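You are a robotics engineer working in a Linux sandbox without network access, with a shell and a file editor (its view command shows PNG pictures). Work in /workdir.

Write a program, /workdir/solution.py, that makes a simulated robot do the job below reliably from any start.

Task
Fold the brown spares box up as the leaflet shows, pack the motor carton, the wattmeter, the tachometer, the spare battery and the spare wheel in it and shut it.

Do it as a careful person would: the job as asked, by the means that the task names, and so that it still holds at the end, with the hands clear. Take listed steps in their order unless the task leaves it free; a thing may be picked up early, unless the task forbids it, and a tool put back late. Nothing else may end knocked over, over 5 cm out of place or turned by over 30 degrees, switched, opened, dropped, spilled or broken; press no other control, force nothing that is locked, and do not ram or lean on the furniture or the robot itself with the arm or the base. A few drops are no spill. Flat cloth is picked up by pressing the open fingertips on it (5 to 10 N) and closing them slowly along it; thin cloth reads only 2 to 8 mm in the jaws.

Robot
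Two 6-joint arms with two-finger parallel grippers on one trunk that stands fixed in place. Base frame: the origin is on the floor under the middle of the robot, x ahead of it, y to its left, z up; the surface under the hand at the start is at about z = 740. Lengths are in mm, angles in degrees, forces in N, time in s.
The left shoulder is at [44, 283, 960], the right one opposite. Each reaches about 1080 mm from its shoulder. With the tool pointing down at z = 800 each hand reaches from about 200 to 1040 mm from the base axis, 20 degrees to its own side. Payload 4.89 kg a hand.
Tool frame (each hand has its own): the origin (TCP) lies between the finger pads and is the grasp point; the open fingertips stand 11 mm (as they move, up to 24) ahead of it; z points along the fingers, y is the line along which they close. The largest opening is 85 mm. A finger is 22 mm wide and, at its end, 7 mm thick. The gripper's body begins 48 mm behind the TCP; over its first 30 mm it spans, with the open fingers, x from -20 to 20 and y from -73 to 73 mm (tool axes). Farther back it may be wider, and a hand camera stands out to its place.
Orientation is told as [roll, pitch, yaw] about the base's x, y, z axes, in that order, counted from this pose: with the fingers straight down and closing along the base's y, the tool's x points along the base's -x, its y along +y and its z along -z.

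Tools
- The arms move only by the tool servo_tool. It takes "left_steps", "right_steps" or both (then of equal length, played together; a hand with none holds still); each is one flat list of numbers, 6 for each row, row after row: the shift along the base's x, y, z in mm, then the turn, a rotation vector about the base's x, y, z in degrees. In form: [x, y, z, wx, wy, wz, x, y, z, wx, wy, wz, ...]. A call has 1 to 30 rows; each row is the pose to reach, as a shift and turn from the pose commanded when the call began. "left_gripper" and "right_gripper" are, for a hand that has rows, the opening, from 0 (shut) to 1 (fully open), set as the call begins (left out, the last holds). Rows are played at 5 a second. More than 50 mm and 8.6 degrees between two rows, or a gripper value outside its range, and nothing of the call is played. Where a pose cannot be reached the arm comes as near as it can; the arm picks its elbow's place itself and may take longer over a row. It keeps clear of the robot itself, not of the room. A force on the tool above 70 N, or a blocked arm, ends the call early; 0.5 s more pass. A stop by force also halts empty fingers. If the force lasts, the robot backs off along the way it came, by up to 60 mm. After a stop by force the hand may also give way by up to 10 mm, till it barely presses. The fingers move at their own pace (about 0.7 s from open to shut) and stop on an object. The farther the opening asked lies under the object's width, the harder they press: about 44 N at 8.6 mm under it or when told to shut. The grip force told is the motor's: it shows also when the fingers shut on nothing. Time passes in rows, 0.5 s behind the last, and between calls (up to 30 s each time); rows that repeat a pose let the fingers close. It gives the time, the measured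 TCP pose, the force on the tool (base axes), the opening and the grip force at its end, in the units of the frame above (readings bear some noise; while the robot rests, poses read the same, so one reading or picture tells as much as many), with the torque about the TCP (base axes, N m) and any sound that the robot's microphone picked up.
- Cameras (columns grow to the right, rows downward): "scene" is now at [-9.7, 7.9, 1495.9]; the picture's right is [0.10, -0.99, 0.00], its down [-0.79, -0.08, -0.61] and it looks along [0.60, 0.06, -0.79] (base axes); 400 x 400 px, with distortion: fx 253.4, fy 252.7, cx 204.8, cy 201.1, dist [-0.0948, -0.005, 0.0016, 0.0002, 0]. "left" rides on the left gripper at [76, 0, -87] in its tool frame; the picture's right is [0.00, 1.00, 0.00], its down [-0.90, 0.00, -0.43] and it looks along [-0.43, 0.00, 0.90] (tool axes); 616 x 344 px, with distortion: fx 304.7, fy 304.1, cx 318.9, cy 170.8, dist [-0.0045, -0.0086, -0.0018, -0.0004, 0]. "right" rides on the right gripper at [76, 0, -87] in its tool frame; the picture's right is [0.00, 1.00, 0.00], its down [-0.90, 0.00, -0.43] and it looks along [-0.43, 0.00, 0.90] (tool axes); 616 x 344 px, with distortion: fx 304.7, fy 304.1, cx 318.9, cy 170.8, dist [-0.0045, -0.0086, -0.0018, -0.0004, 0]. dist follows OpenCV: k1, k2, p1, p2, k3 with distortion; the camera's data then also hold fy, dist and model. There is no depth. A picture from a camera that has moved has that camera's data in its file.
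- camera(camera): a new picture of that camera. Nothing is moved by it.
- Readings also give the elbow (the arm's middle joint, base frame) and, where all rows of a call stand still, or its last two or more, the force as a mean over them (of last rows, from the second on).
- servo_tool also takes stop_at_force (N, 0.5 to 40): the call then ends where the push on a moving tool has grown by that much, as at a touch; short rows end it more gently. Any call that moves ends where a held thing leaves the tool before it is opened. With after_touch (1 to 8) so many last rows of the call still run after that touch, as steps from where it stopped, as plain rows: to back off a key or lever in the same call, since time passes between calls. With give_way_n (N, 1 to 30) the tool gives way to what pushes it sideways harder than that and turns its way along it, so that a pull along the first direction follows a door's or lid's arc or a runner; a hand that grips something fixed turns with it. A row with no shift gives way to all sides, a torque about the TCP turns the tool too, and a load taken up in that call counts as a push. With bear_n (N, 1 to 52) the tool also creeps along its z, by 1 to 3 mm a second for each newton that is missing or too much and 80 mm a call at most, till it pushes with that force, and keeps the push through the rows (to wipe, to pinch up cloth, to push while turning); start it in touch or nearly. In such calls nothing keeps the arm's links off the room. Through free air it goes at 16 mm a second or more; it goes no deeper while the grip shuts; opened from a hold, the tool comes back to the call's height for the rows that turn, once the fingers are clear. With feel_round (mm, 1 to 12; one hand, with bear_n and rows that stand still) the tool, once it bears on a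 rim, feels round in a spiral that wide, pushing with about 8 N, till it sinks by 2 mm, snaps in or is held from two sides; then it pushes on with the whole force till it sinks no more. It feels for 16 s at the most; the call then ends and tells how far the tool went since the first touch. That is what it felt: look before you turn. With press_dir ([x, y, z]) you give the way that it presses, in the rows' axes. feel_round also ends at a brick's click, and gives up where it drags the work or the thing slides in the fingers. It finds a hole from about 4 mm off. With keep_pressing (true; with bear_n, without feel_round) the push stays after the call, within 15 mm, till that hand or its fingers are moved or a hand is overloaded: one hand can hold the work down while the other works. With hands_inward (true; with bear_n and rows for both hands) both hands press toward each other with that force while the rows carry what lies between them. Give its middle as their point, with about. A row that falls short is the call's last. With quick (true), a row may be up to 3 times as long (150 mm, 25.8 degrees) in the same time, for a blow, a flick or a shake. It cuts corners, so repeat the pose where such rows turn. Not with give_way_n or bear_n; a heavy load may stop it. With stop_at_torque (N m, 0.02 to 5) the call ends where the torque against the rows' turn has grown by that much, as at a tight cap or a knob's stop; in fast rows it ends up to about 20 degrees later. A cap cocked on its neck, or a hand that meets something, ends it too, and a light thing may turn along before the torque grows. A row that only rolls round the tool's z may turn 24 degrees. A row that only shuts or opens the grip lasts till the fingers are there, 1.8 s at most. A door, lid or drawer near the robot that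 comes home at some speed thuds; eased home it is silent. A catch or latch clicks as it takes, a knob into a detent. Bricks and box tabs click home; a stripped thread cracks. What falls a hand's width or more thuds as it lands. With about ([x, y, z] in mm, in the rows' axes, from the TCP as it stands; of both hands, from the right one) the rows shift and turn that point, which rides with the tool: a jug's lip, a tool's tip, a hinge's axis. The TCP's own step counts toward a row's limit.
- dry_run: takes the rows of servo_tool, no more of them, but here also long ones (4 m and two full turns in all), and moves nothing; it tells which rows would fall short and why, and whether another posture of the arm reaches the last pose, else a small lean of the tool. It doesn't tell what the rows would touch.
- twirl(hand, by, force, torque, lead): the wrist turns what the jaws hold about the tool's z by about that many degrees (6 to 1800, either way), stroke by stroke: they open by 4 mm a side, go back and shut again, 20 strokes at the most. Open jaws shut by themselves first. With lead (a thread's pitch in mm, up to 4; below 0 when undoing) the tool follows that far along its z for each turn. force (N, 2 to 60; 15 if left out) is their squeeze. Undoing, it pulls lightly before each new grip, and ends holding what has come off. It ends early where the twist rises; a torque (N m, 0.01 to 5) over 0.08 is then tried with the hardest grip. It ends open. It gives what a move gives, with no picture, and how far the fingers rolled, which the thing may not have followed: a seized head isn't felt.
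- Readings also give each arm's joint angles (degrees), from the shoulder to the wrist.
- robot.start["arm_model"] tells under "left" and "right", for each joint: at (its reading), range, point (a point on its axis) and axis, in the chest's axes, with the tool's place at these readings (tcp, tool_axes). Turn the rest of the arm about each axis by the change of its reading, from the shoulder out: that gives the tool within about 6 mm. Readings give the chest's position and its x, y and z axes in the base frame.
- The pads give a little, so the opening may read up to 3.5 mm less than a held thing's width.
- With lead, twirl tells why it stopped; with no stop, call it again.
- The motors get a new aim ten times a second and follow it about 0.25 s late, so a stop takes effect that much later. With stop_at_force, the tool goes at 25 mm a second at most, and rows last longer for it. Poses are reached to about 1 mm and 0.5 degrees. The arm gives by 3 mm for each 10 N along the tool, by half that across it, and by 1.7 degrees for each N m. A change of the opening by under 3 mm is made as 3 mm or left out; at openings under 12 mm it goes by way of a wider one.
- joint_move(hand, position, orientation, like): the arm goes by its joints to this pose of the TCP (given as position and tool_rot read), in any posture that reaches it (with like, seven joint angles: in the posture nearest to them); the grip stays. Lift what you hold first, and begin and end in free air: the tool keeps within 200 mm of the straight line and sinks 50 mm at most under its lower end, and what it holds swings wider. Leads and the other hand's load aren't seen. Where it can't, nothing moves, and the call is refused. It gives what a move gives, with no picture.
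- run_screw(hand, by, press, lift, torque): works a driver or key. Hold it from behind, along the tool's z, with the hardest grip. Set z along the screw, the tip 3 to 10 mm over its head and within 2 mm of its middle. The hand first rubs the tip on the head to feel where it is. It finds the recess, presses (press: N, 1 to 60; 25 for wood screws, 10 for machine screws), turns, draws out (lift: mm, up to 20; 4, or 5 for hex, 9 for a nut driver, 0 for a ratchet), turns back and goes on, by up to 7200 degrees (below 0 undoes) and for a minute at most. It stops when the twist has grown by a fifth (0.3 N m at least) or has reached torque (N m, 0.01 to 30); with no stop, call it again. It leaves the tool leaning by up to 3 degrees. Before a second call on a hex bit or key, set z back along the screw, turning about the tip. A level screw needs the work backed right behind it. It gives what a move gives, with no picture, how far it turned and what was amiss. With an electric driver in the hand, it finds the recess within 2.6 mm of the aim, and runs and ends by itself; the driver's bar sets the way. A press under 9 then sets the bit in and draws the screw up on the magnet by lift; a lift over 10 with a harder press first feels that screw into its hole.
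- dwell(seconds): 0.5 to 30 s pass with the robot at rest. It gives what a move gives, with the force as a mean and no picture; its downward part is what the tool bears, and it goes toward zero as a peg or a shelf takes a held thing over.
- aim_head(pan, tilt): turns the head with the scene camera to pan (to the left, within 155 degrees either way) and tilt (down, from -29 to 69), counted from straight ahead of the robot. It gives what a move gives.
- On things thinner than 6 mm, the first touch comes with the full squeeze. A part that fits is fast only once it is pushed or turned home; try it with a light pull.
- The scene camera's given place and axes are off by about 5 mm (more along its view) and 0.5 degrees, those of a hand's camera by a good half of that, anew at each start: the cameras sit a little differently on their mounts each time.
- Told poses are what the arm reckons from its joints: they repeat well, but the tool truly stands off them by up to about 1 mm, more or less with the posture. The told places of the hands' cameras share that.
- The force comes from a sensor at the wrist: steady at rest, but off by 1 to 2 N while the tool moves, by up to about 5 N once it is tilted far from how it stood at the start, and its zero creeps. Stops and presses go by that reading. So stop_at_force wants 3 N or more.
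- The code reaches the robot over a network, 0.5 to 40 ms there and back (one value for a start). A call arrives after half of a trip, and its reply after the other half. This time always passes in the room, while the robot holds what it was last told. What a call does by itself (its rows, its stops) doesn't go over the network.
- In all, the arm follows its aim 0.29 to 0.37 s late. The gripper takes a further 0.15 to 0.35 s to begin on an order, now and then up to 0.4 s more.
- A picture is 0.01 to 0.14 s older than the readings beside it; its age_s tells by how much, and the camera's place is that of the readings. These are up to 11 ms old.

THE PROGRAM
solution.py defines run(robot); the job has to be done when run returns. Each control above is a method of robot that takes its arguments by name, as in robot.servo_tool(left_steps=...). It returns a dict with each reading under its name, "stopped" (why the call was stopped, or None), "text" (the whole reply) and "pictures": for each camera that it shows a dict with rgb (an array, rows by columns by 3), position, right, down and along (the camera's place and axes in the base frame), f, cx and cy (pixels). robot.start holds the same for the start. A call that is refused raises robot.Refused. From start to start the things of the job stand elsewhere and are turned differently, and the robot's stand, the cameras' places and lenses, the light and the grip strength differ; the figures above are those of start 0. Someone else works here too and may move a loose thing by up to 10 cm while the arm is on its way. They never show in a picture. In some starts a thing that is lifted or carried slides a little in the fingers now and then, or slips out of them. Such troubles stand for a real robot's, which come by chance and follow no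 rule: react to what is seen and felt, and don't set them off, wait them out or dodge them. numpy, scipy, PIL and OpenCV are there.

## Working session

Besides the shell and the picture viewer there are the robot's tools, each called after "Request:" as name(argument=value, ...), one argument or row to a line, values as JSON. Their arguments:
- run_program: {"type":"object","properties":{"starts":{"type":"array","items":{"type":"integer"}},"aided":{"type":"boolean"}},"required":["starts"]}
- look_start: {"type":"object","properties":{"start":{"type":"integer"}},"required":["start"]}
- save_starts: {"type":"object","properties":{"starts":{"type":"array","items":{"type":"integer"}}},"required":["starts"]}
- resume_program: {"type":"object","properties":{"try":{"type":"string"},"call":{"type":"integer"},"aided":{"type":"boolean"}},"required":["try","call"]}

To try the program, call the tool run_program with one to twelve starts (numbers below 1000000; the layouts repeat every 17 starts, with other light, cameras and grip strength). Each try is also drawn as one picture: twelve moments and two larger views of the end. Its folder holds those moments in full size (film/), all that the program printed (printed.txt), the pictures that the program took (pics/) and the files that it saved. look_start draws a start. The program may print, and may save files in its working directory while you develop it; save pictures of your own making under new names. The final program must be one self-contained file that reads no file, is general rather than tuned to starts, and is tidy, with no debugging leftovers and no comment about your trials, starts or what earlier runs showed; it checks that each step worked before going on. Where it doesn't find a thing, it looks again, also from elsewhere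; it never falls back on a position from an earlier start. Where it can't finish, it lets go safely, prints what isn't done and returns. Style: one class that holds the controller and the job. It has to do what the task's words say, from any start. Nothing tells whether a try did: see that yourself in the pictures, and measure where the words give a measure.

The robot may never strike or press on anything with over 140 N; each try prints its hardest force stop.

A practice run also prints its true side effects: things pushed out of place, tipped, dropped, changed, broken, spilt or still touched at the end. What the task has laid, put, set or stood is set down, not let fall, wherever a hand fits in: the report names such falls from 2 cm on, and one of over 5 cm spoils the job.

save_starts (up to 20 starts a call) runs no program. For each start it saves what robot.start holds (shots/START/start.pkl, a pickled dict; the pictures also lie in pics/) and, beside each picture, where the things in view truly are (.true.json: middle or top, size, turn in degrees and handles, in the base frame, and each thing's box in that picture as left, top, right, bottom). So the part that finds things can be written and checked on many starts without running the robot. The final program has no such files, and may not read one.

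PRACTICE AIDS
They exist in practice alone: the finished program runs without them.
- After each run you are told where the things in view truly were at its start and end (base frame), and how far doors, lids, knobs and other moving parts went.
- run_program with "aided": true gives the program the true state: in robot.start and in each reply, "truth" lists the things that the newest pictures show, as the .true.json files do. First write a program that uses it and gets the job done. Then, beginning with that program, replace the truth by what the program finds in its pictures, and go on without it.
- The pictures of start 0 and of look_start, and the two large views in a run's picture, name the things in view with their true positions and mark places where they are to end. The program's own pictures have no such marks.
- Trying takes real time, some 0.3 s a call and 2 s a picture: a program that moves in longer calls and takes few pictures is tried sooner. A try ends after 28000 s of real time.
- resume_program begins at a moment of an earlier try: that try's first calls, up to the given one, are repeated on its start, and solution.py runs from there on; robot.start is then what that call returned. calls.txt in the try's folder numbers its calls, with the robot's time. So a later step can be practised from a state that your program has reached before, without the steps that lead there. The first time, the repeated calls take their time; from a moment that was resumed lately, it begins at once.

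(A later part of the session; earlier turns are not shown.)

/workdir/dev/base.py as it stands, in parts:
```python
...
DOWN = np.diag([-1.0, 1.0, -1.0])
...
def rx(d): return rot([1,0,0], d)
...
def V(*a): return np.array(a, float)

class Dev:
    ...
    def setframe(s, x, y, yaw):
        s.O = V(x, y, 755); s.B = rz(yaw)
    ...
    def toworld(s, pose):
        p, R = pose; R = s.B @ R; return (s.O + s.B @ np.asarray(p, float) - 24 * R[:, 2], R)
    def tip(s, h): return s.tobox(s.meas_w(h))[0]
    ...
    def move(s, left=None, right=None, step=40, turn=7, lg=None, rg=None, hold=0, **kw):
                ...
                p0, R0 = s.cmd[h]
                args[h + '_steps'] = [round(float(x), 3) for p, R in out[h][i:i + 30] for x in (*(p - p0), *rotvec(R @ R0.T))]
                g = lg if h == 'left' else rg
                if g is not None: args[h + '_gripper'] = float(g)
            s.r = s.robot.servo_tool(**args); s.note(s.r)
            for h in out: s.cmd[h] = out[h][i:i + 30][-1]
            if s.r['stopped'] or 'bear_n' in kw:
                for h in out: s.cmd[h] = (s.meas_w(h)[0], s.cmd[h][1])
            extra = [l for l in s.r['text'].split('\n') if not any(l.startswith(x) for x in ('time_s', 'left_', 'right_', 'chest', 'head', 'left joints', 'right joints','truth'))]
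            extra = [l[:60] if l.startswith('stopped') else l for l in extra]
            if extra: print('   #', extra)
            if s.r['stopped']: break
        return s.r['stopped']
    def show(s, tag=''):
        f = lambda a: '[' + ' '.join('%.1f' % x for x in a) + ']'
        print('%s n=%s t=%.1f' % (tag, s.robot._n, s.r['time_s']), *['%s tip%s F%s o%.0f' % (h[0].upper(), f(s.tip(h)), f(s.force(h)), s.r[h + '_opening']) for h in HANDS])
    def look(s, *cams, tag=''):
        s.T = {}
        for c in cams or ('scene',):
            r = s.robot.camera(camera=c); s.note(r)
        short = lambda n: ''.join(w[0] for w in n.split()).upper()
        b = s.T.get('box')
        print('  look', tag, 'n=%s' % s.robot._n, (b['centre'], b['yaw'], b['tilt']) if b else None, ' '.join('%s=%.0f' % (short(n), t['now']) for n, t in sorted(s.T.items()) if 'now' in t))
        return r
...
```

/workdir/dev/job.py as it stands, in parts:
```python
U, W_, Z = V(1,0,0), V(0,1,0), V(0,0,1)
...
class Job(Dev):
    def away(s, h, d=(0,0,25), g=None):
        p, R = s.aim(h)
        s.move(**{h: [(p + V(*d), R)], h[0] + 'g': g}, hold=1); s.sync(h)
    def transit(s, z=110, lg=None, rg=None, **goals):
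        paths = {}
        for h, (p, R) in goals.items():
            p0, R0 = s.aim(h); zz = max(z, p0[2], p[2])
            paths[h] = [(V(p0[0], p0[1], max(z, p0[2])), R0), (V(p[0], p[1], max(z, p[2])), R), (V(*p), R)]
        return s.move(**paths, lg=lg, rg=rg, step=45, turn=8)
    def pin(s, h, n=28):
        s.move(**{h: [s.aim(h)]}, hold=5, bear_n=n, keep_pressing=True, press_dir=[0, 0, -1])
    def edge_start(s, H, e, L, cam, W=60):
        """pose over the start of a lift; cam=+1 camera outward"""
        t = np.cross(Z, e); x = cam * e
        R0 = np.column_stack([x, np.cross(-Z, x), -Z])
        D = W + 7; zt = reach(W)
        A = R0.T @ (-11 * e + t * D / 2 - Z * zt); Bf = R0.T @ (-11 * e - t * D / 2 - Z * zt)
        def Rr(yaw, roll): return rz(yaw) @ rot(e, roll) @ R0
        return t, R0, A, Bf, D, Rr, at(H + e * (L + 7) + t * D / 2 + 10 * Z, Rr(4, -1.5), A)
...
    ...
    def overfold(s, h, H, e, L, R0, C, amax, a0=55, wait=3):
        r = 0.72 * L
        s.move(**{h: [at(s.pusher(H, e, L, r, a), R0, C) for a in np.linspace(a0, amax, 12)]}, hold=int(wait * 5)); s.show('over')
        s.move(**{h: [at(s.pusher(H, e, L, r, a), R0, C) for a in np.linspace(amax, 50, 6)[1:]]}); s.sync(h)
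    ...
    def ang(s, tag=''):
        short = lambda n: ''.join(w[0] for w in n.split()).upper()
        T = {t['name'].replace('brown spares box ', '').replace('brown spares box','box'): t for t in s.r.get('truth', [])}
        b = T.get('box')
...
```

```bash
cd /workdir && cat dev/job.py && for f in e5 e6 e7 e8; do echo "#### $f"; cat dev/$f.py; done; cat dev/util.py; cat dev/mont.py
```

```text
U, W_, Z = V(1,0,0), V(0,1,0), V(0,0,1)
def cs(d): return np.cos(np.radians(d))
def sn(d): return np.sin(np.radians(d))

class Job(Dev):
    def away(s, h, d=(0,0,25), g=None):
        p, R = s.aim(h)
        s.move(**{h: [(p + V(*d), R)], h[0] + 'g': g}, hold=1); s.sync(h)
    def transit(s, z=110, lg=None, rg=None, **goals):
        paths = {}
        for h, (p, R) in goals.items():
            p0, R0 = s.aim(h); zz = max(z, p0[2], p[2])
            paths[h] = [(V(p0[0], p0[1], max(z, p0[2])), R0), (V(p[0], p[1], max(z, p[2])), R), (V(*p), R)]
        return s.move(**paths, lg=lg, rg=rg, step=45, turn=8)
    def pin(s, h, n=28):
        s.move(**{h: [s.aim(h)]}, hold=5, bear_n=n, keep_pressing=True, press_dir=[0, 0, -1])
    def edge_start(s, H, e, L, cam, W=60):
        """pose over the start of a lift; cam=+1 camera outward"""
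        t = np.cross(Z, e); x = cam * e
        R0 = np.column_stack([x, np.cross(-Z, x), -Z])
        D = W + 7; zt = reach(W)
        A = R0.T @ (-11 * e + t * D / 2 - Z * zt); Bf = R0.T @ (-11 * e - t * D / 2 - Z * zt)
        def Rr(yaw, roll): return rz(yaw) @ rot(e, roll) @ R0
        return t, R0, A, Bf, D, Rr, at(H + e * (L + 7) + t * D / 2 + 10 * Z, Rr(4, -1.5), A)
    def lift(s, h, H, e, L, cam, W=60, push=11, top=45, rise=8.5, tuck=0):
        t, R0, A, Bf, D, Rr, start = s.edge_start(H, e, L, cam, W)
        R = Rr(4, -1.5)
        s.move(**{h: [at(H + e * (L + 5) + t * D / 2 - 6 * Z, R, A)]}, stop_at_force=3, step=2); s.show('down')
        s.move(**{h: [s.aim(h)]}, hold=10, bear_n=push, press_dir=-e); s.show('bear')
        p = s.aim(h)[0] + R @ A
        shift = (p - H) @ e - L
        print('   edge off', round(shift, 1), 'z', round(p[2], 1))
        def arc(a): return p - e * (L - L * cs(a) + tuck * min(1, a / 15)) + Z * L * sn(a)
        a1 = np.degrees(np.arcsin(rise / L)); roll = np.degrees(rise / D) - 1.5
        q = arc(a1) - 0.7 * e
        path = [at(arc(a1 * k) - 0.7 * k * e, Rr(4, (roll + 1.5) * k - 1.5), A) for k in np.linspace(0, 1, 7)[1:]]
        path += [at(q, Rr(y, roll), A) for y in (3, 2, 1, 0, -0.5)]
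        b = path[-1][0] + path[-1][1] @ Bf
        path += [at(b, Rr(y, roll), Bf) for y in (-2, -4, -6)]
        R = Rr(-6, roll)
        path += [at(b + arc(a) - arc(a1), R, Bf) for a in np.linspace(a1, min(22, top), 7)[1:]]
        s.move(**{h: path}, hold=1); s.show('22')
        if top <= 22: return R0, (A + Bf) / 2
        s.move(**{h: [at(b + arc(a) - arc(a1), R, Bf) for a in np.linspace(22, top, 7)[1:]]}); s.show('top')
        return R0, (A + Bf) / 2
    def pusher(s, H, e, L, r, a):
        if a <= 90: return H + e * (L * cs(a) + 1.5) + Z * min(L * sn(a) - 8, r)
        return H + e * (r * cs(a) + 1.5 * sn(a)) + Z * (r * sn(a) + 1.5 - 1.5 * cs(a))
    def overfold(s, h, H, e, L, R0, C, amax, a0=55, wait=3):
        r = 0.72 * L
        s.move(**{h: [at(s.pusher(H, e, L, r, a), R0, C) for a in np.linspace(a0, amax, 12)]}, hold=int(wait * 5)); s.show('over')
        s.move(**{h: [at(s.pusher(H, e, L, r, a), R0, C) for a in np.linspace(amax, 50, 6)[1:]]}); s.sync(h)
    def ear(s, h, su, sv, amax, R=DOWN, wait=2, z=22):
        H = V(su * 96, sv * 94.5, z); n = -su * U; d = sv * W_
        def pt(b, r=41):
            m = -n * cs(b) + d * sn(b)
            return H + r * (d * cs(b) + n * sn(b)) + m * (11 * abs(m @ R[:, 0]) + 9 * abs(m @ R[:, 1]) + 1.5)
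        s.transit(z=85, **{h: (pt(0) - n * 24, R), h[0] + 'g': 0})
        s.move(**{h: [(pt(b), R) for b in np.linspace(0, amax, 14)]}, step=12, hold=int(wait * 5)); s.show('ear')
        s.move(**{h: [(pt(b), R) for b in np.linspace(amax, 50, 6)[1:]]}, step=20)
    def ang(s, tag=''):
        short = lambda n: ''.join(w[0] for w in n.split()).upper()
        T = {t['name'].replace('brown spares box ', '').replace('brown spares box','box'): t for t in s.r.get('truth', [])}
        b = T.get('box')
        print('  ang', tag, (b['centre'], b['yaw'], b['tilt']) if b else None, ' '.join(('%s=%.1f' if short(n) in s.fine else '%s=%.0f') % (short(n), t['now']) for n, t in sorted(T.items()) if 'now' in t))
    fine = ('IW','WT','FW','LS','RS')
def mk(x):
    """vertical tool with its x axis along x"""
    x = np.asarray(x, float); return np.column_stack([x, np.cross(-Z, x), -Z])
#### e5
def run(robot):
    s = Job(robot); s.setframe(640,-114,-0.6)
    RL = rx(-25)@DOWN
    H=V(-91.5,-25,0)
    s.transit(left=(V(35,65,12),RL), right=s.edge_start(H,-U,54,1)[-1], lg=0, rg=60/85)
    s.pin('left'); s.show('pin')
    R0,C=s.lift('right',H,-U,54,1)
    s.overfold('right',H,-U,54,R0,C,152,wait=5); s.look('right')
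    s.away('left',(0,15,60))
    R=rz(90)@DOWN
    s.transit(z=85,left=(V(0,120,120),RL),right=(V(-93,-25,22),R),rg=.6)
    s.move(right=[(V(-91,-25,22),R)],rg=0,hold=4); s.show('grip')
    s.move(right=[(V(-161,-60,22),R)],step=15); s.show('drag')
    s.away('right',(0,0,0),.5); s.away('right',(0,0,70)); s.look('right')
    b=s.T['box']; s.setframe(b['centre'][0],b['centre'][1],-0.6)
    H=V(91.5,-25,0)
    s.transit(left=(V(-30,65,12),RL), right=s.edge_start(H,U,54,-1)[-1], lg=0, rg=60/85)
    s.pin('left'); s.show('pin')
    R0,C=s.lift('right',H,U,54,-1)
    s.overfold('right',H,U,54,R0,C,152,wait=5); s.look('right')
    s.away('left',(0,15,60))
    RR = rx(20)@DOWN
    s.transit(left=(V(-60,140,100),DOWN), right=(V(0,-65,12),RR), rg=0)
    s.pin('right',20)
    s.ear('left',-1,1,150,wait=3); s.look('left')
    s.ear('left',1,1,150,wait=3); s.look('left')
    s.away('right',(0,-15,60))
    s.transit(right=(V(60,-140,100),DOWN), left=(V(0,30,12),rx(-20)@DOWN))
    s.pin('left',20)
    s.ear('right',1,-1,150,wait=3); s.look('right')
    s.ear('right',-1,-1,150,wait=3); s.look('right')
    s.away('left',(0,15,70))
    b=s.T['box']; s.setframe(b['centre'][0],b['centre'][1],-0.6)
    H=V(0,96.5,0)
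    s.transit(left=s.edge_start(H,W_,112.5,1,44)[-1], right=(V(0,-50,12),RR), lg=44/85)
    s.pin('right',25); s.look('right')
    R0,C=s.lift('left',H,W_,112.5,1,44,push=8); s.ang()
    R0 = mk(W_); C = V(-11,0,reach(44))
    s.move(left=[at(V(0,v,z),R0,C) for v,z in ((175,72),(150,88),(125,96),(98,98),(85,96))], step=12); s.show('a'); s.ang()
    s.look('left','right')
#### e6
def run(robot):
    s = Job(robot); s.setframe(572,-151,-0.6)
    s.look('right')
    w=54
    R0 = mk(W_); C = V(-11,0,reach(w))
    s.move(left=[at(V(0,v,z),R0,C) for v,z in ((85,96),(72,90),(60,80),(53,70),(49,62))], step=6, lg=w/85); s.show('kink'); s.ang()
    A = V(0,-w/2,reach(w))     # pad edge of the inner finger
    p = s.aim('left'); I = p[0]+p[1]@A; print(I)
    I1 = V(-15,57,62)
    s.move(left=[at(I+(I1-I)*k, rz(90*k)@R0, A) for k in np.linspace(0,1,12)[1:]]); s.show('yaw'); s.ang()
    s.move(left=[at(V(-15,v,z), rx(-t)@DOWN, A) for v,z,t in ((57,62,8),(57,60,16),(55,55,20))], step=6); s.show('tilt'); s.ang()
    s.look('left')
    for v,z,t in ((51,45,18),(48,33,12),(46,22,6),(45,10,0)):
        s.move(left=[at(V(-15,v,z), rx(-t)@DOWN, A)], step=6); s.show('down'); s.ang()
    s.look('right','left')
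    for w in (44,34,24,15,6):
        s.move(left=[(V(-15,98.5-max(w,9)/2,8-reach(w)),DOWN)],lg=w/85,hold=1); s.show('c'); s.ang()
    s.look('right','left')
#### e7
def run(robot):
    s = Job(robot); s.setframe(573,-150,-0.6)
    s.look('right')
    K=V(-11,0,0); T=46
    def P(t,z,v=92.3): return at(V(-30,v,z), ry(t)@DOWN, K)
    def rep(tag): s.show(tag); s.ang(); print('   ',s.r['left_grasp_force'],s.r['left_torque'],[(k,s.r[k]) for k in s.r if 'sound' in k or 'hear' in k])
    s.move(left=[P(0,12),P(0,16)],lg=11/85,hold=1)
    s.move(left=[P(T,18)],hold=1)
    s.move(left=[P(T,18)],hold=4,lg=4/85); rep('pinch')
    for z in (8,0,-6,-12,-17):
        s.move(left=[P(T,z)],hold=1,step=4); rep('press')
        if s.force('left')[2]>50: break
    s.move(left=[P(T,z)],hold=3,lg=14/85); rep('ease')
    s.move(left=[P(T,28)],hold=1); rep('up')
    s.move(left=[P(T,30)],lg=.5,hold=3); rep('open')
    s.away('left',(0,0,90)); s.ang()
#### e8
def run(robot):
    s = Job(robot); s.setframe(573,-150,-0.6)
    s.cmd['right']=s.toworld((s.tip('right'),rx(20)@DOWN))
    s.away('right',(0,-15,80))
    H=V(0,-96.5,0); L=284.5
    s.transit(left=(V(0,-20,12),rx(-20)@DOWN), right=s.edge_start(H,-W_,L,-1,60)[-1], lg=0, rg=60/85)
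    s.pin('left',25); s.look('right')
    R0,C=s.lift('right',H,-W_,L,-1,60,push=5,top=6); s.ang()
    p,R=s.aim('right'); E=p+R@C+V(0,0,10); print(E)
    def P(a,t,ov,r=L-1.5): return at(H-W_*r*cs(a)+Z*r*sn(a), rx(t)@R0, C-V(0,0,ov))
    s.move(right=[P(7,15,11),P(8,30,12),P(9,50,13),P(11,50,22)],step=10); s.show('under'); s.ang()
    s.look('scene')
    s.move(right=[P(a,50,24) for a in (20,30,40)],step=25); s.show('40'); s.ang()
    s.move(right=[P(a,t,24) for a,t in ((50,45),(60,38),(70,30),(80,22),(90,15),(95,12))],step=25,hold=2); s.show('up'); s.ang()
    s.move(right=[P(a,t,24) for a,t in ((80,15),(65,20),(50,25),(35,25))],step=35,rg=0); s.show('back'); s.ang()
    s.look('scene')
import cv2, json, numpy as np
def loadpic(path):
    d=json.load(open(path.replace('.png','.json')))
    d={k:(np.array(v,float) if isinstance(v,list) else v) for k,v in d.items()}
    d['rgb']=cv2.imread(path)[:,:,::-1].copy()
    return d
def project(pic,P):
    P=np.asarray(P,float)-pic['position']
    z=P@pic['along']; x=P@pic['right']/z; y=P@pic['down']/z
    k1,k2,p1,p2,k3=pic['dist']; r2=x*x+y*y
    s=1+k1*r2+k2*r2**2+k3*r2**3
    xd=x*s+2*p1*x*y+p2*(r2+2*x*x); yd=y*s+p1*(r2+2*y*y)+2*p2*x*y
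    return np.stack([pic['cx']+pic['f']*xd,pic['cy']+pic['fy']*yd],-1)
def ortho(pic,origin,eu,ev,urange,vrange,res):
    u=np.arange(urange[0],urange[1],res); v=np.arange(vrange[0],vrange[1],res)
    U,V=np.meshgrid(u,v)
    P=np.array(origin)+U[...,None]*np.array(eu)+V[...,None]*np.array(ev)
    q=project(pic,P).astype(np.float32)
    return cv2.remap(pic['rgb'],q[...,0],q[...,1],cv2.INTER_CUBIC)
import sys,glob,cv2,numpy as np,os
# usage: mont.py run_dir cols scale item...   item: substring/glob of pic names, or index range a:b over all pics
d=sys.argv[1]; 
if not os.path.isdir(d): d=sorted(glob.glob(f'/workdir/runs/{int(d):03d}_*'))[0]
cols=int(sys.argv[2]); sc=float(sys.argv[3])
allf=sorted(f for f in glob.glob(d+'/pics/*.png') if not os.path.basename(f).startswith('000'))
fs=[]
for a in sys.argv[4:] or [':']:
    if ':' in a:
        i,j=a.split(':'); fs+=allf[int(i) if i else None:int(j) if j else None]
    else: fs+=[f for f in allf if a in os.path.basename(f)]
ims=[]
for f in fs:
    im=cv2.imread(f)
    if im.shape[0]==400: im=cv2.resize(im[90:313],(616,344),interpolation=cv2.INTER_CUBIC)
    im=cv2.convertScaleAbs(im,alpha=1.3)
    im=cv2.resize(im,None,fx=sc,fy=sc,interpolation=cv2.INTER_CUBIC if sc>1 else cv2.INTER_AREA)
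    cv2.putText(im,os.path.basename(f)[:-4],(4,14),0,0.5,(0,255,255),1); ims.append(im)
while len(ims)%cols: ims.append(np.zeros_like(ims[0]))
cv2.imwrite('/workdir/pics/m.png',np.vstack([np.hstack(ims[i:i+cols]) for i in range(0,len(ims),cols)]))
print([os.path.basename(f)[:-4] for f in allf])
```

View /workdir/pics/l1.png

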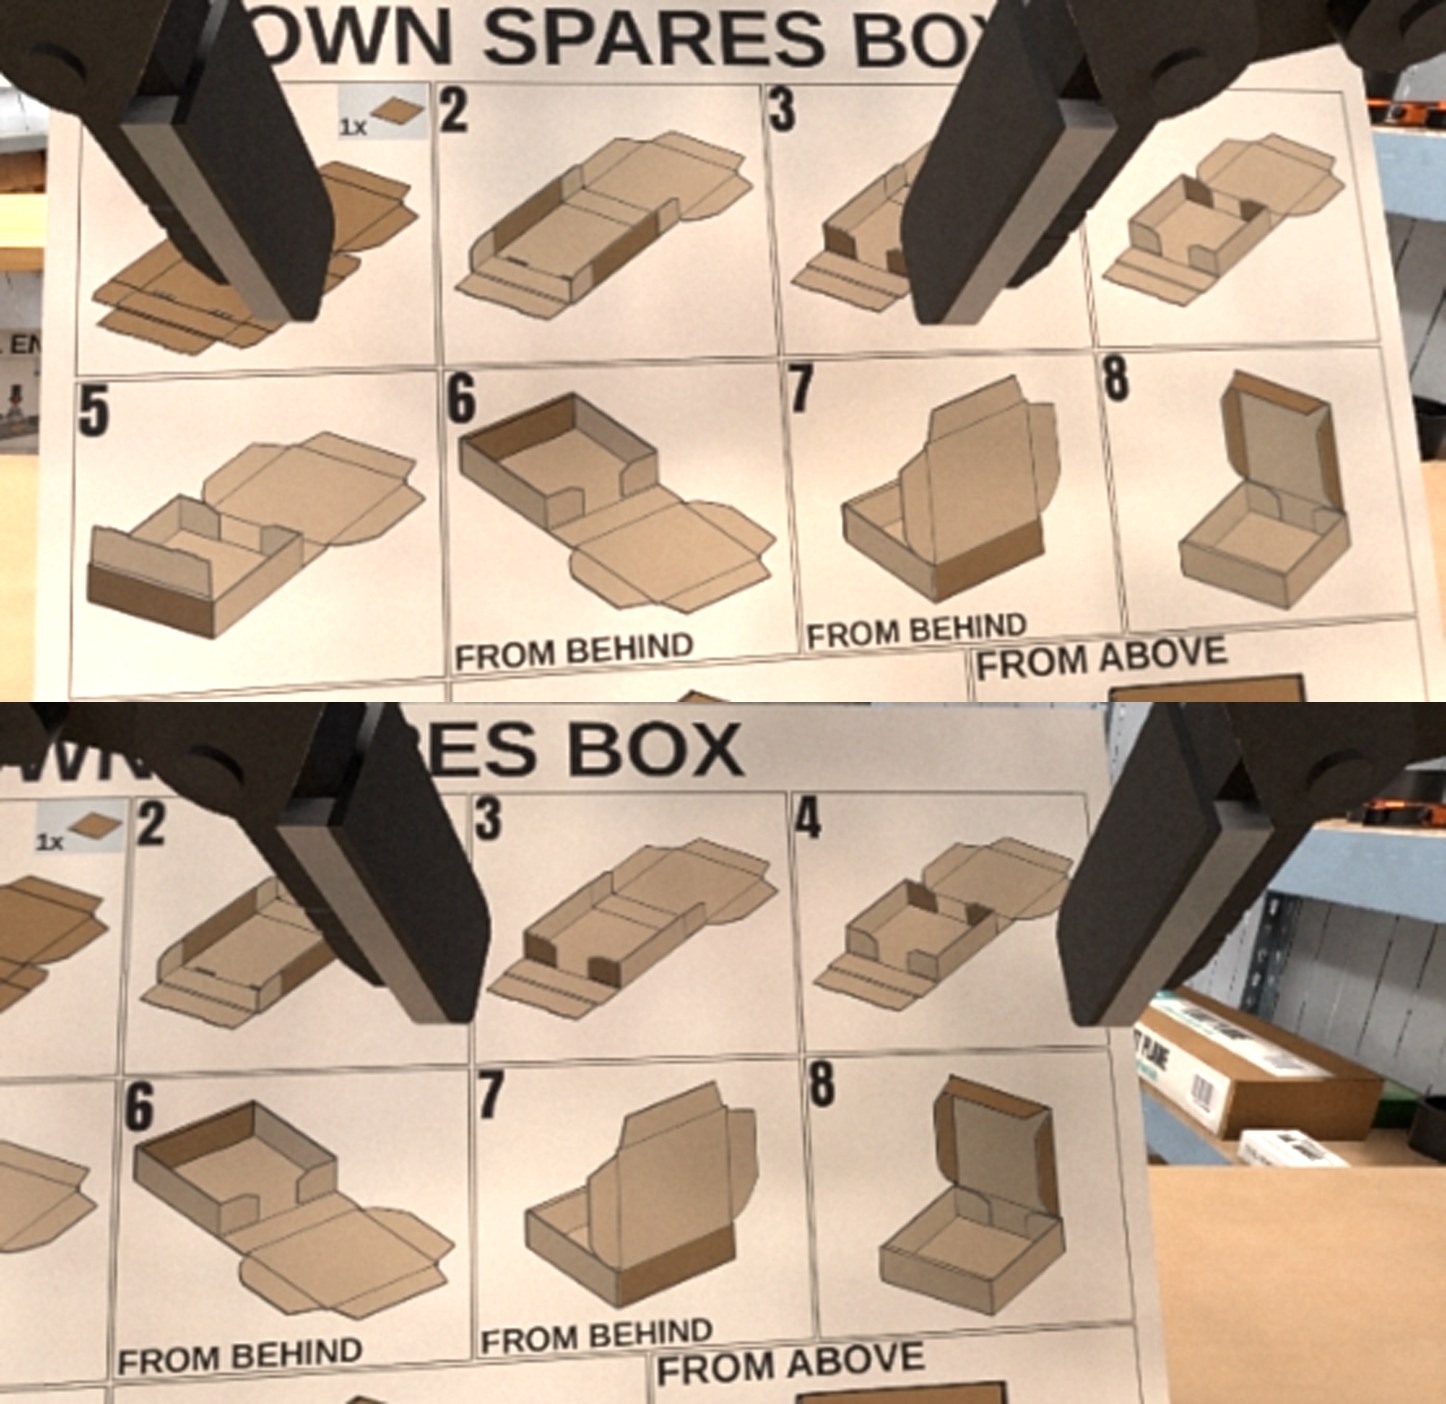

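```bash
cd /workdir && ls runs | tail -5 && cat runs/028_start1/printed.txt | tail -40 && ls runs/028_start1 runs/028_start1/pics runs/028_start1/film && cat runs/027_start1/printed.txt | tail -30
```

```text
024_start1
025_start1
026_start1
027_start1
028_start1
  look  n=5 ([573.0, -150.0, 756.0], 179.0, 0) BW=0 FW=90 IW=92 LLW=0 LS=89 L=-0 LF=0 RBE=83 RLW=-0 RS=89 WT=87
   # ['stopped in row 9 (right hand): the force on the tool changed']
down n=6 t=199.0 L tip[0.2 -20.7 3.7] F[-6.2 3.1 25.7] o0 R tip[0.2 -399.7 -4.5] F[0.9 0.5 -0.9] o60
bear n=7 t=201.9 L tip[0.4 -20.8 3.7] F[-5.9 3.0 25.8] o0 R tip[0.7 -391.5 -4.7] F[-1.1 -1.1 1.8] o60
   edge off -3.0 z -0.5
22 n=8 t=206.8 L tip[0.6 -20.8 3.7] F[-5.4 2.8 26.0] o0 R tip[-0.9 -389.5 20.4] F[-0.4 0.2 -0.1] o60
  ang  ([574.0, -150.0, 756.0], 180.0, 0) BW=0 FW=89.5 IW=92.4 LLW=0 LS=89.1 L=-0 LF=0 RBE=83 RLW=-0 RS=89.1 WT=86.9
[-6.68791219e-02 -3.78676887e+02  3.58876708e+01]
under n=9 t=209.6 L tip[0.6 -21.1 3.8] F[-5.0 2.7 25.9] o0 R tip[-0.0 -360.4 27.6] F[-2.3 -0.5 -0.4] o60
  ang  ([574.0, -150.0, 756.0], 180.0, 0) BW=0 FW=89.5 IW=92.4 LLW=0 LS=89.1 L=-0 LF=0 RBE=83 RLW=-0 RS=89.1 WT=86.9
  look  n=10 ([574.0, -150.0, 756.0], 180.0, 0) BW=0 FW=90 IW=92 LBE=84 LLW=0 LS=89 L=-0 LF=0 RBE=83 RLW=-0 RS=89 WT=87
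40 n=11 t=212.4 L tip[0.9 -21.2 3.8] F[-4.8 2.6 25.9] o0 R tip[0.5 -298.2 154.1] F[-2.0 -0.6 -0.5] o60
  ang  ([574.0, -151.0, 756.0], 180.0, 0) BW=0 FW=89.5 IW=92.4 LBE=84 LLW=0 LS=89.1 L=-0 LF=0 RBE=83 RLW=-0 RS=89.1 WT=86.8
up n=12 t=215.6 L tip[1.0 -21.2 3.8] F[-4.1 1.9 25.6] o0 R tip[0.6 -76.1 250.1] F[-0.8 -0.3 -0.3] o60
  ang  ([574.0, -151.0, 756.0], 180.0, 0) BW=0 FW=89.5 IW=92.4 LBE=84 LLW=0 LS=89.1 L=-0 LF=0 RBE=83 RLW=-0 RS=89.1 WT=86.8
back n=13 t=218.7 L tip[1.1 -21.3 3.8] F[-4.3 2.5 25.8] o0 R tip[0.2 -326.0 130.3] F[-0.6 -0.3 -0.6] o0
  ang  ([574.0, -151.0, 756.0], 180.0, 0) BW=0 FW=89.5 IW=92.4 LBE=84 LLW=0 LS=89.1 L=-0 LF=0 RBE=83 RLW=-0 RS=89.1 WT=86.8
  look  n=14 ([574.0, -151.0, 756.0], 180.0, 0) BW=0 FW=90 IW=92 LBE=84 LLW=0 LS=89 L=-0 LF=0 RBE=83 RLW=-0 RS=89 WT=87
runs/028_start1:
calls.txt
film
film.png
pics
printed.txt
solution.py

runs/028_start1/film:
00_187s.png
01_187s.png
02_199s.png
03_199s.png
04_210s.png
05_210s.png
06_210s.png
07_210s.png
08_219s.png
09_219s.png
10_219s.png
11_219s.png

runs/028_start1/pics:
119_right.json
119_right.png
126_scene.json
126_scene.png
130_scene.json
130_scene.png
  look  n=5 ([573.0, -150.0, 756.0], 179.0, 0) BW=0 FW=90 IW=92 LBE=84 LS=89 LF=0 RS=89 WT=87
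   # ['stopped in row 8 (right hand): the force on the tool changed']
down n=6 t=198.1 L tip[0.1 -20.6 3.7] F[-6.6 3.4 25.7] o0 R tip[0.3 -400.0 -4.8] F[-0.9 0.4 1.5] o60
bear n=7 t=200.9 L tip[0.2 -20.7 3.7] F[-6.5 3.5 26.0] o0 R tip[0.7 -390.9 -4.7] F[-0.5 -4.1 0.8] o60
   edge off -3.6 z -0.5
22 n=8 t=205.8 L tip[0.5 -20.7 3.7] F[-5.3 3.7 25.8] o0 R tip[-0.5 -367.3 98.5] F[0.3 -6.3 1.3] o60
top n=9 t=207.6 L tip[0.6 -20.7 3.7] F[-5.1 3.0 25.2] o0 R tip[-0.9 -302.9 192.3] F[0.9 -0.6 -1.1] o60
  ang  ([574.0, -150.0, 756.0], 180.0, 0) BW=22 FW=89.5 IW=92.4 LBE=84 LS=89.1 LF=4 RS=89.1 WT=86.9
up n=10 t=210.9 L tip[0.8 -20.9 3.7] F[-4.6 2.7 25.2] o0 R tip[0.1 -88.4 255.6] F[-0.5 0.4 0.1] o60
  look  n=11 ([574.0, -150.0, 756.0], 180.0, 0) BW=2 FW=90 IW=92 LBE=84 LLW=0 LS=89 L=12 LF=1 RFE=90 RLW=-0 RS=89 WT=87
back n=12 t=214.2 L tip[0.9 -21.0 3.7] F[-4.3 2.6 25.3] o0 R tip[0.0 -343.7 128.3] F[0.1 0.6 -0.3] o60
  ang  ([574.0, -150.0, 756.0], 180.0, 0) BW=2 FW=89.5 IW=92.4 LBE=84 LLW=0 LS=89.1 L=12 LF=1 RFE=90 RLW=-0 RS=89.1 WT=86.8
  look  n=13 ([574.0, -150.0, 756.0], 180.0, 0) BW=2 FW=90 IW=92 LBE=84 LLW=0 LS=89 L=12 LF=1 RFE=90 RLW=-0 RS=89 WT=87
```

```bash
cd /workdir && cat > dev/e9.py <<'EOF'
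def run(robot):
    s = Job(robot); s.setframe(573,-150,-0.6)
    s.cmd['right']=s.toworld((s.tip('right'),rx(20)@DOWN))
    s.away('right',(0,-15,80))
    RL=rx(-20)@DOWN
    H=V(-88,-268,0); L=45
    s.transit(left=(V(10,-195,12),RL), right=s.edge_start(H,-U,L,1)[-1], lg=0, rg=60/85)
    s.pin('left',35); s.show('pin'); s.look('right')
    R0,C=s.lift('right',H,-U,L,1); s.ang()
    s.overfold('right',H,-U,L,R0,C,165,wait=5); s.look('right')
    H=V(88,-268,0)
    s.away('left',(0,15,40))
    s.transit(z=80,left=(V(-10,-195,12),RL), right=s.edge_start(H,U,L,-1)[-1], lg=0, rg=60/85)
    s.pin('left',35); s.show('pin')
    R0,C=s.lift('right',H,U,L,-1); s.ang()
    s.overfold('right',H,U,L,R0,C,165,wait=5); s.look('right')
    H=V(0,-336,0)
    s.away('left',(0,15,40))
    s.transit(z=80,left=(V(0,-235,12),RL), right=s.edge_start(H,-W_,L,1)[-1], lg=0, rg=60/85)
    s.pin('left',30); s.show('pin'); s.look('right')
    R0,C=s.lift('right',H,-W_,L,1); s.ang()
    s.look('right','scene')
EOF
cat dev/base.py dev/job.py dev/e9.py > solution.py
```

```text
(no output)
```

Request:
resume_program(
  try="026_start1",
  call=87,
  aided=true,
)

```text
start 1: the program ran to its end; ended at 266 s after 33 calls; force stops 1, the hardest at 96 N; side effects: order box lid is still touched; order box flap is still touched; picture: runs/029_start1/film.png
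truly, at the start (base frame, mm): brown spares box middle [640.0, -114.0, 756.0], turned 179.0 degrees; motor carton middle [733.0, 239.0, 766.0], turned -91.0 degrees; brown spares box inside top [640.0, -115.0, 758.0], turned 179.0 degrees; wattmeter middle [643.0, 240.0, 765.0], turned -91.0 degrees; tachometer middle [553.0, 240.0, 765.0], turned -91.0 degrees; spare battery middle [736.0, 128.0, 766.0], turned -178.0 degrees; spare wheel middle [562.0, 142.0, 763.0], turned -91.0 degrees; brown spares box right side middle [522.0, -113.0, 756.0], turned to 0.0 degrees (shut 90.0, open 0.0); brown spares box right back ear middle [521.0, -235.0, 756.0], turned to 0.0 degrees (shut 90.0, open 0.0); packing board middle [635.0, -155.0, 747.0], turned -91.0 degrees; brown spares box back wall middle [639.0, -237.0, 756.0], turned to -0.0 degrees (shut 90.0, open 0.0); brown spares box right front ear middle [523.0, 10.0, 756.0], turned to -0.0 degrees (shut 90.0, open 0.0); brown spares box front wall middle [641.0, 10.0, 756.0], turned to -0.0 degrees (shut 90.0, open 0.0); brown spares box right lid wing middle [530.0, -358.0, 756.0], turned to 0.0 degrees (shut 90.0, open 0.0); brown spares box wall top middle [641.0, 39.0, 756.0], turned to -0.0 degrees (shut 90.0, open 0.0); brown spares box left side middle [758.0, -115.0, 756.0], turned to 0.0 degrees (shut 90.0, open 0.0)
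truly, at the end (base frame, mm): brown spares box middle [578.0, -151.0, 757.0], turned 179.0 degrees; motor carton middle [734.0, 239.0, 766.0], turned -91.0 degrees; brown spares box inside top [578.0, -153.0, 758.0], turned 179.0 degrees; brown spares box lid middle [576.0, -393.0, 756.0], turned to 0.1 degrees (shut 90.0, open 0.0); brown spares box lid flap middle [574.0, -499.0, 773.0], turned to 48.4 degrees (shut 90.0, open 0.0); brown spares box right lid wing middle [490.0, -395.0, 777.0], turned to 94.2 degrees (shut 90.0, open 0.0); brown spares box back wall middle [577.0, -275.0, 756.0], turned to -0.1 degrees (shut 90.0, open 0.0); brown spares box left lid wing middle [683.0, -397.0, 757.0], turned to 0.3 degrees (shut 90.0, open 0.0); brown spares box right back ear middle [514.0, -248.0, 783.0], turned to 82.8 degrees (shut 90.0, open 0.0); packing board middle [635.0, -156.0, 747.0], turned -91.0 degrees; brown spares box right side middle [486.0, -150.0, 783.0], turned to 89.1 degrees (shut 90.0, open 0.0); brown spares box left side middle [670.0, -152.0, 783.0], turned to 89.1 degrees (shut 90.0, open 0.0); brown spares box inner wall middle [579.0, -62.0, 784.0], turned to 92.4 degrees (shut 90.0, open 0.0); brown spares box wall top middle [579.0, -58.0, 810.0], turned to 86.8 degrees (shut 90.0, open 0.0); brown spares box front wall middle [579.0, -55.0, 783.0], turned to 89.5 degrees (shut 90.0, open 0.0); club t-shirt middle [944.0, -615.0, 775.0], its own corners (two of the hem, then the upper outer ends) [[863.0, -611.0, 742.0], [939.0, -593.0, 741.0], [960.0, -714.0, 741.0], [883.0, -542.0, 743.0]], the middle of its top edge [1035.0, -668.0, 742.0], 17% lying open
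truly, parts that move: brown spares box right side turns from 90 (shut) to 0 (open) degrees: 0 at the start, 0 to 89.2 on the way, 89.1 at the end; brown spares box right back ear turns from 90 (shut) to 0 (open) degrees: 0 at the start, 0 to 82.8 on the way, 82.8 at the end; brown spares box back wall turns from 90 (shut) to 0 (open) degrees: -0 at the start, -0.1 to 0.2 on the way, -0.1 at the end; brown spares box right front ear turns from 90 (shut) to 0 (open) degrees: -0 at the start, -0 to 89.6 on the way, 89.6 at the end; brown spares box front wall turns from 90 (shut) to 0 (open) degrees: -0 at the start, -0 to 89.5 on the way, 89.5 at the end; brown spares box right lid wing turns from 90 (shut) to 0 (open) degrees: 0 at the start, 0 to 161.1 on the way, 94.2 at the end; brown spares box wall top turns from 90 (shut) to 0 (open) degrees: -0 at the start, -0 to 86.9 on the way, 86.8 at the end; brown spares box left side turns from 90 (shut) to 0 (open) degrees: 0 at the start, 0 to 89.2 on the way, 89.1 at the end
43.4] F[1.8 0.4 1.0] o0 R tip[17.4 -264.1 77.2] F[-1.8 -0.1 -1.5] o60
   # ['stops so far: 1, the hardest at 96 N', 'stopped in row 3 (right hand): the force on the tool changed']
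down n=17 t=223.8 L tip[22.6 -177.7 33.0] F[2.9 0.4 1.0] o0 R tip[17.1 -264.4 76.4] F[-3.2 -0.9 -2.1] o60
   # ['stops so far: 1, the hardest at 96 N']
bear n=18 t=226.6 L tip[22.2 -178.1 28.7] F[-0.4 -0.4 0.2] o0 R tip[-14.7 -263.6 76.7] F[0.4 0.4 -0.7] o60
   edge off -162.2 z 80.9
   # ['stops so far: 1, the hardest at 96 N']
22 n=19 t=231.5 L tip[22.2 -178.1 28.8] F[-0.2 -0.6 0.0] o0 R tip[-17.8 -265.2 88.8] F[0.2 -0.5 -0.2] o60
   # ['stops so far: 1, the hardest at 96 N']
top n=20 t=233.3 L tip[22.2 -178.1 28.8] F[-0.3 -0.7 0.1] o0 R tip[-27.8 -265.6 104.2] F[-0.3 -0.1 -0.2] o60
  ang  ([576.0, -152.0, 757.0], 180.0, 0) BW=-0 FW=89.5 IW=92.4 LS=89.1 L=0 LF=0 RBE=83 RLW=94 RS=89.1 WT=86.8
   # ['stops so far: 1, the hardest at 96 N']
   # ['stops so far: 1, the hardest at 96 N']
over n=22 t=242.9 L tip[22.2 -178.1 28.8] F[0.5 -0.9 -1.0] o0 R tip[69.3 -268.4 6.3] F[-0.3 0.6 -0.6] o60
   # ['stops so far: 1, the hardest at 96 N']
  look  n=24 ([576.0, -152.0, 757.0], 180.0, 0) BW=-0 FW=90 IW=92 LLW=0 LS=89 L=0 LF=0 RBE=83 RLW=94 RS=89 WT=87
   # ['stops so far: 1, the hardest at 96 N']
   # ['stops so far: 1, the hardest at 96 N']
   # ['stops so far: 1, the hardest at 96 N']
pin n=27 t=251.5 L tip[0.1 -233.7 3.3] F[-7.5 11.7 28.2] o1 R tip[-0.4 -401.2 6.1] F[0.4 0.0 -0.1] o60
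  look  n=28 ([576.0, -152.0, 757.0], 180.0, 0) BW=-0 FW=90 IW=92 LS=89 L=0 LF=0 RBE=83 RLW=94 RS=89 WT=87
   # ['stops so far: 1, the hardest at 96 N', 'stopped in row 8 (right hand): the force on the tool changed']
down n=29 t=253.7 L tip[0.4 -234.2 3.2] F[-6.4 8.7 29.0] o1 R tip[-0.3 -399.6 -5.0] F[-0.3 -0.4 0.3] o60
   # ['stops so far: 1, the hardest at 96 N']
bear n=30 t=256.6 L tip[0.8 -234.9 3.3] F[-5.5 8.5 30.5] o0 R tip[0.1 -392.7 -4.1] F[0.2 -9.9 -1.0] o60
   edge off -1.9 z 0.1
   # ['stops so far: 1, the hardest at 96 N']
22 n=31 t=262.9 L tip[1.8 -235.0 2.7] F[0.1 2.7 25.3] o6 R tip[-0.9 -389.6 8.5] F[-0.3 -12.2 1.7] o60
   # ['stops so far: 1, the hardest at 96 N']
top n=32 t=265.5 L tip[1.8 -236.6 3.1] F[-1.2 1.4 28.8] o1 R tip[-0.9 -378.6 24.5] F[-0.2 -7.0 2.6] o60
  ang  ([578.0, -151.0, 757.0], 179.0, 0) BW=-0 FW=89.5 IW=92.4 LS=89.1 L=0 LF=48 RBE=83 RLW=94 RS=89.1 WT=86.8
  look  n=34 ([578.0, -151.0, 757.0], 179.0, 0) BW=-0 FW=90 IW=92 LLW=0 LS=89 L=0 LF=48 RBE=83 RLW=94 RS=89 WT=87
```

```bash
cd /workdir && head -24 runs/029_start1/printed.txt | cut -c1-260; cat runs/029_start1/calls.txt | tail -36 | cut -c1-250
```

```text
pin n=4 t=194.8 L tip[10.6 -195.2 3.7] F[-8.8 7.6 33.1] o0 R tip[-154.0 -268.5 6.5] F[-0.2 0.8 0.1] o60
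  look  n=5 ([573.0, -150.0, 757.0], 179.0, 0) BW=-0 FW=90 IW=92 LS=89 L=0 LF=0 RBE=83 RLW=0 RS=89 WT=87
down n=6 t=197.3 L tip[10.9 -195.7 3.7] F[-8.4 7.0 34.6] o0 R tip[-151.6 -268.2 -9.2] F[0.2 -0.1 0.5] o60
bear n=7 t=200.2 L tip[11.5 -196.0 3.4] F[-5.0 6.3 34.1] o0 R tip[-143.6 -268.5 -9.6] F[-9.4 -1.7 0.0] o60
   edge off -2.9 z -5.4
22 n=8 t=205.0 L tip[13.3 -196.6 3.8] F[-1.1 4.3 33.4] o0 R tip[-141.1 -267.9 0.9] F[-11.2 -2.5 -3.2] o59
top n=9 t=206.9 L tip[13.7 -196.6 3.8] F[0.2 3.7 33.1] o0 R tip[-130.1 -266.9 18.4] F[-9.5 -1.1 2.1] o60
  ang  ([576.0, -151.0, 757.0], 180.0, 0) BW=-0 FW=89.5 IW=92.4 LS=89.1 L=0 LF=0 RBE=83 RLW=46 RS=89.1 WT=86.9
over n=11 t=215.8 L tip[13.7 -196.8 3.6] F[-0.9 2.3 34.6] o0 R tip[-63.9 -267.8 7.6] F[0.4 -1.4 3.8] o60
  look  n=13 ([576.0, -152.0, 757.0], 180.0, 0) BW=-0 FW=90 IW=92 LS=89 L=0 LF=0 RBE=83 RLW=94 RS=89 WT=87
   # ['stops so far: 1, the hardest at 96 N', 'stopped in row 8 (left hand): the force on the tool passed i']
   # ['stops so far: 1, the hardest at 96 N']
pin n=16 t=222.7 L tip[22.9 -177.5 43.4] F[1.8 0.4 1.0] o0 R tip[17.4 -264.1 77.2] F[-1.8 -0.1 -1.5] o60
   # ['stops so far: 1, the hardest at 96 N', 'stopped in row 3 (right hand): the force on the tool changed']
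down n=17 t=223.8 L tip[22.6 -177.7 33.0] F[2.9 0.4 1.0] o0 R tip[17.1 -264.4 76.4] F[-3.2 -0.9 -2.1] o60
   # ['stops so far: 1, the hardest at 96 N']
bear n=18 t=226.6 L tip[22.2 -178.1 28.7] F[-0.4 -0.4 0.2] o0 R tip[-14.7 -263.6 76.7] F[0.4 0.4 -0.7] o60
   edge off -162.2 z 80.9
   # ['stops so far: 1, the hardest at 96 N']
22 n=19 t=231.5 L tip[22.2 -178.1 28.8] F[-0.2 -0.6 0.0] o0 R tip[-17.8 -265.2 88.8] F[0.2 -0.5 -0.2] o60
   # ['stops so far: 1, the hardest at 96 N']
top n=20 t=233.3 L tip[22.2 -178.1 28.8] F[-0.3 -0.7 0.1] o0 R tip[-27.8 -265.6 104.2] F[-0.3 -0.1 -0.2] o60
  ang  ([576.0, -152.0, 757.0], 180.0, 0) BW=-0 FW=89.5 IW=92.4 LS=89.1 L=0 LF=0 RBE=83 RLW=94 RS=89.1 WT=86.8
   # ['stops so far: 1, the hardest at 96 N']
85 185.7 s servo_tool
86 187.2 s servo_tool
87 188.6 s servo_tool
88 190.1 s servo_tool
89 192.9 s servo_tool
90 194.8 s servo_tool
91 194.8 s camera
92 197.3 s servo_tool
93 200.2 s servo_tool
94 205.0 s servo_tool
95 206.9 s servo_tool
96 213.6 s servo_tool
97 215.8 s servo_tool
98 217.5 s servo_tool
99 217.5 s camera
100 218.8 s servo_tool
101 220.8 s servo_tool
102 222.7 s servo_tool
103 223.8 s servo_tool
104 226.6 s servo_tool
105 231.5 s servo_tool
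106 233.3 s servo_tool
107 240.0 s servo_tool
108 242.9 s servo_tool
109 244.5 s servo_tool
110 244.5 s camera
111 245.8 s servo_tool
112 249.7 s servo_tool
113 251.5 s servo_tool
114 251.6 s camera
115 253.7 s servo_tool
116 256.6 s servo_tool
117 262.9 s servo_tool
118 265.5 s servo_tool
119 265.5 s camera
120 265.5 s camera
```

View /workdir/runs/029_start1/film.png

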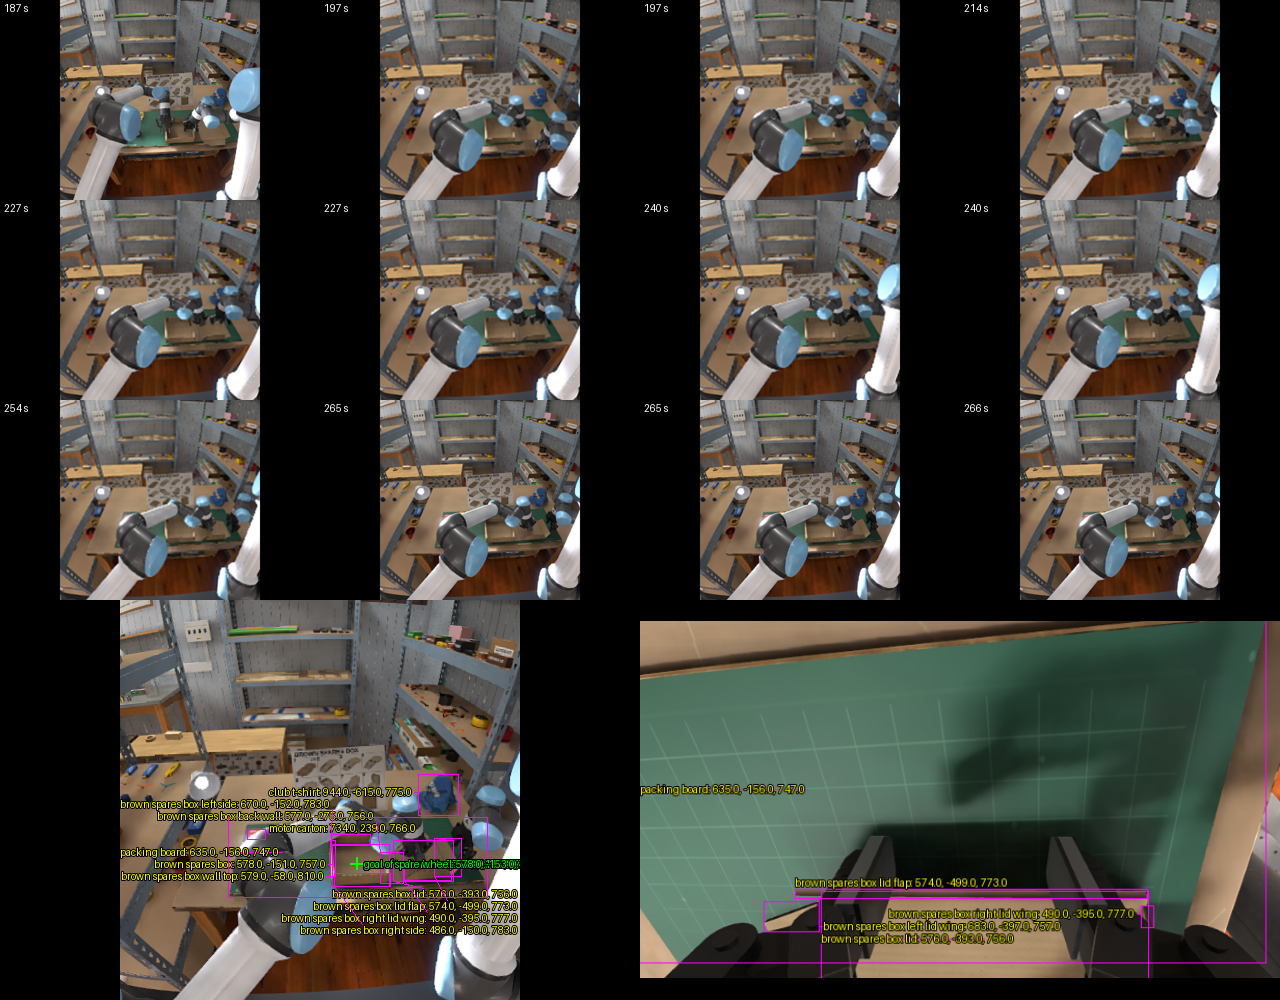

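```bash
cd /workdir
python3 - <<'EOF'
import re
s=open('/workdir/dev/base.py').read()
s=s.replace("'right joints','truth')","'right joints','truth','stops so far')")
open('/workdir/dev/base.py','w').write(s)
EOF
cat > dev/e10.py <<'EOF'
def run(robot):
    s = Job(robot); s.setframe(576,-152,-0.6)
    s.cmd['left']=s.toworld((s.tip('left'),rx(-20)@DOWN))
    RL=rx(-20)@DOWN; L=45
    H=V(88,-268,0)
    s.away('left',(0,15,60)); s.transit(left=(V(0,-80,110),RL))
    s.transit(z=80, right=s.edge_start(H,U,L,-1)[-1], rg=60/85)
    s.transit(left=(V(-10,-195,12),RL))
    s.pin('left',35); s.show('pin')
    R0,C=s.lift('right',H,U,L,-1); s.ang()
    s.overfold('right',H,U,L,R0,C,165,wait=5); s.look('right')
    H=V(0,-336,0)
    s.away('left',(0,15,60)); s.transit(left=(V(0,-80,110),RL))
    s.transit(z=80, right=s.edge_start(H,-W_,L,1)[-1], rg=60/85)
    s.transit(left=(V(0,-235,12),RL))
    s.pin('left',30); s.show('pin')
    R0,C=s.lift('right',H,-W_,L,1); s.ang()
    s.overfold('right',H,-W_,L,R0,C,180,wait=5); s.look('right')
    s.away('left',(0,15,60)); s.transit(left=(V(0,-20,110),RL))
    s.look('right','scene')
EOF
cat dev/base.py dev/job.py dev/e10.py > solution.py
```

```text
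(no output)
```

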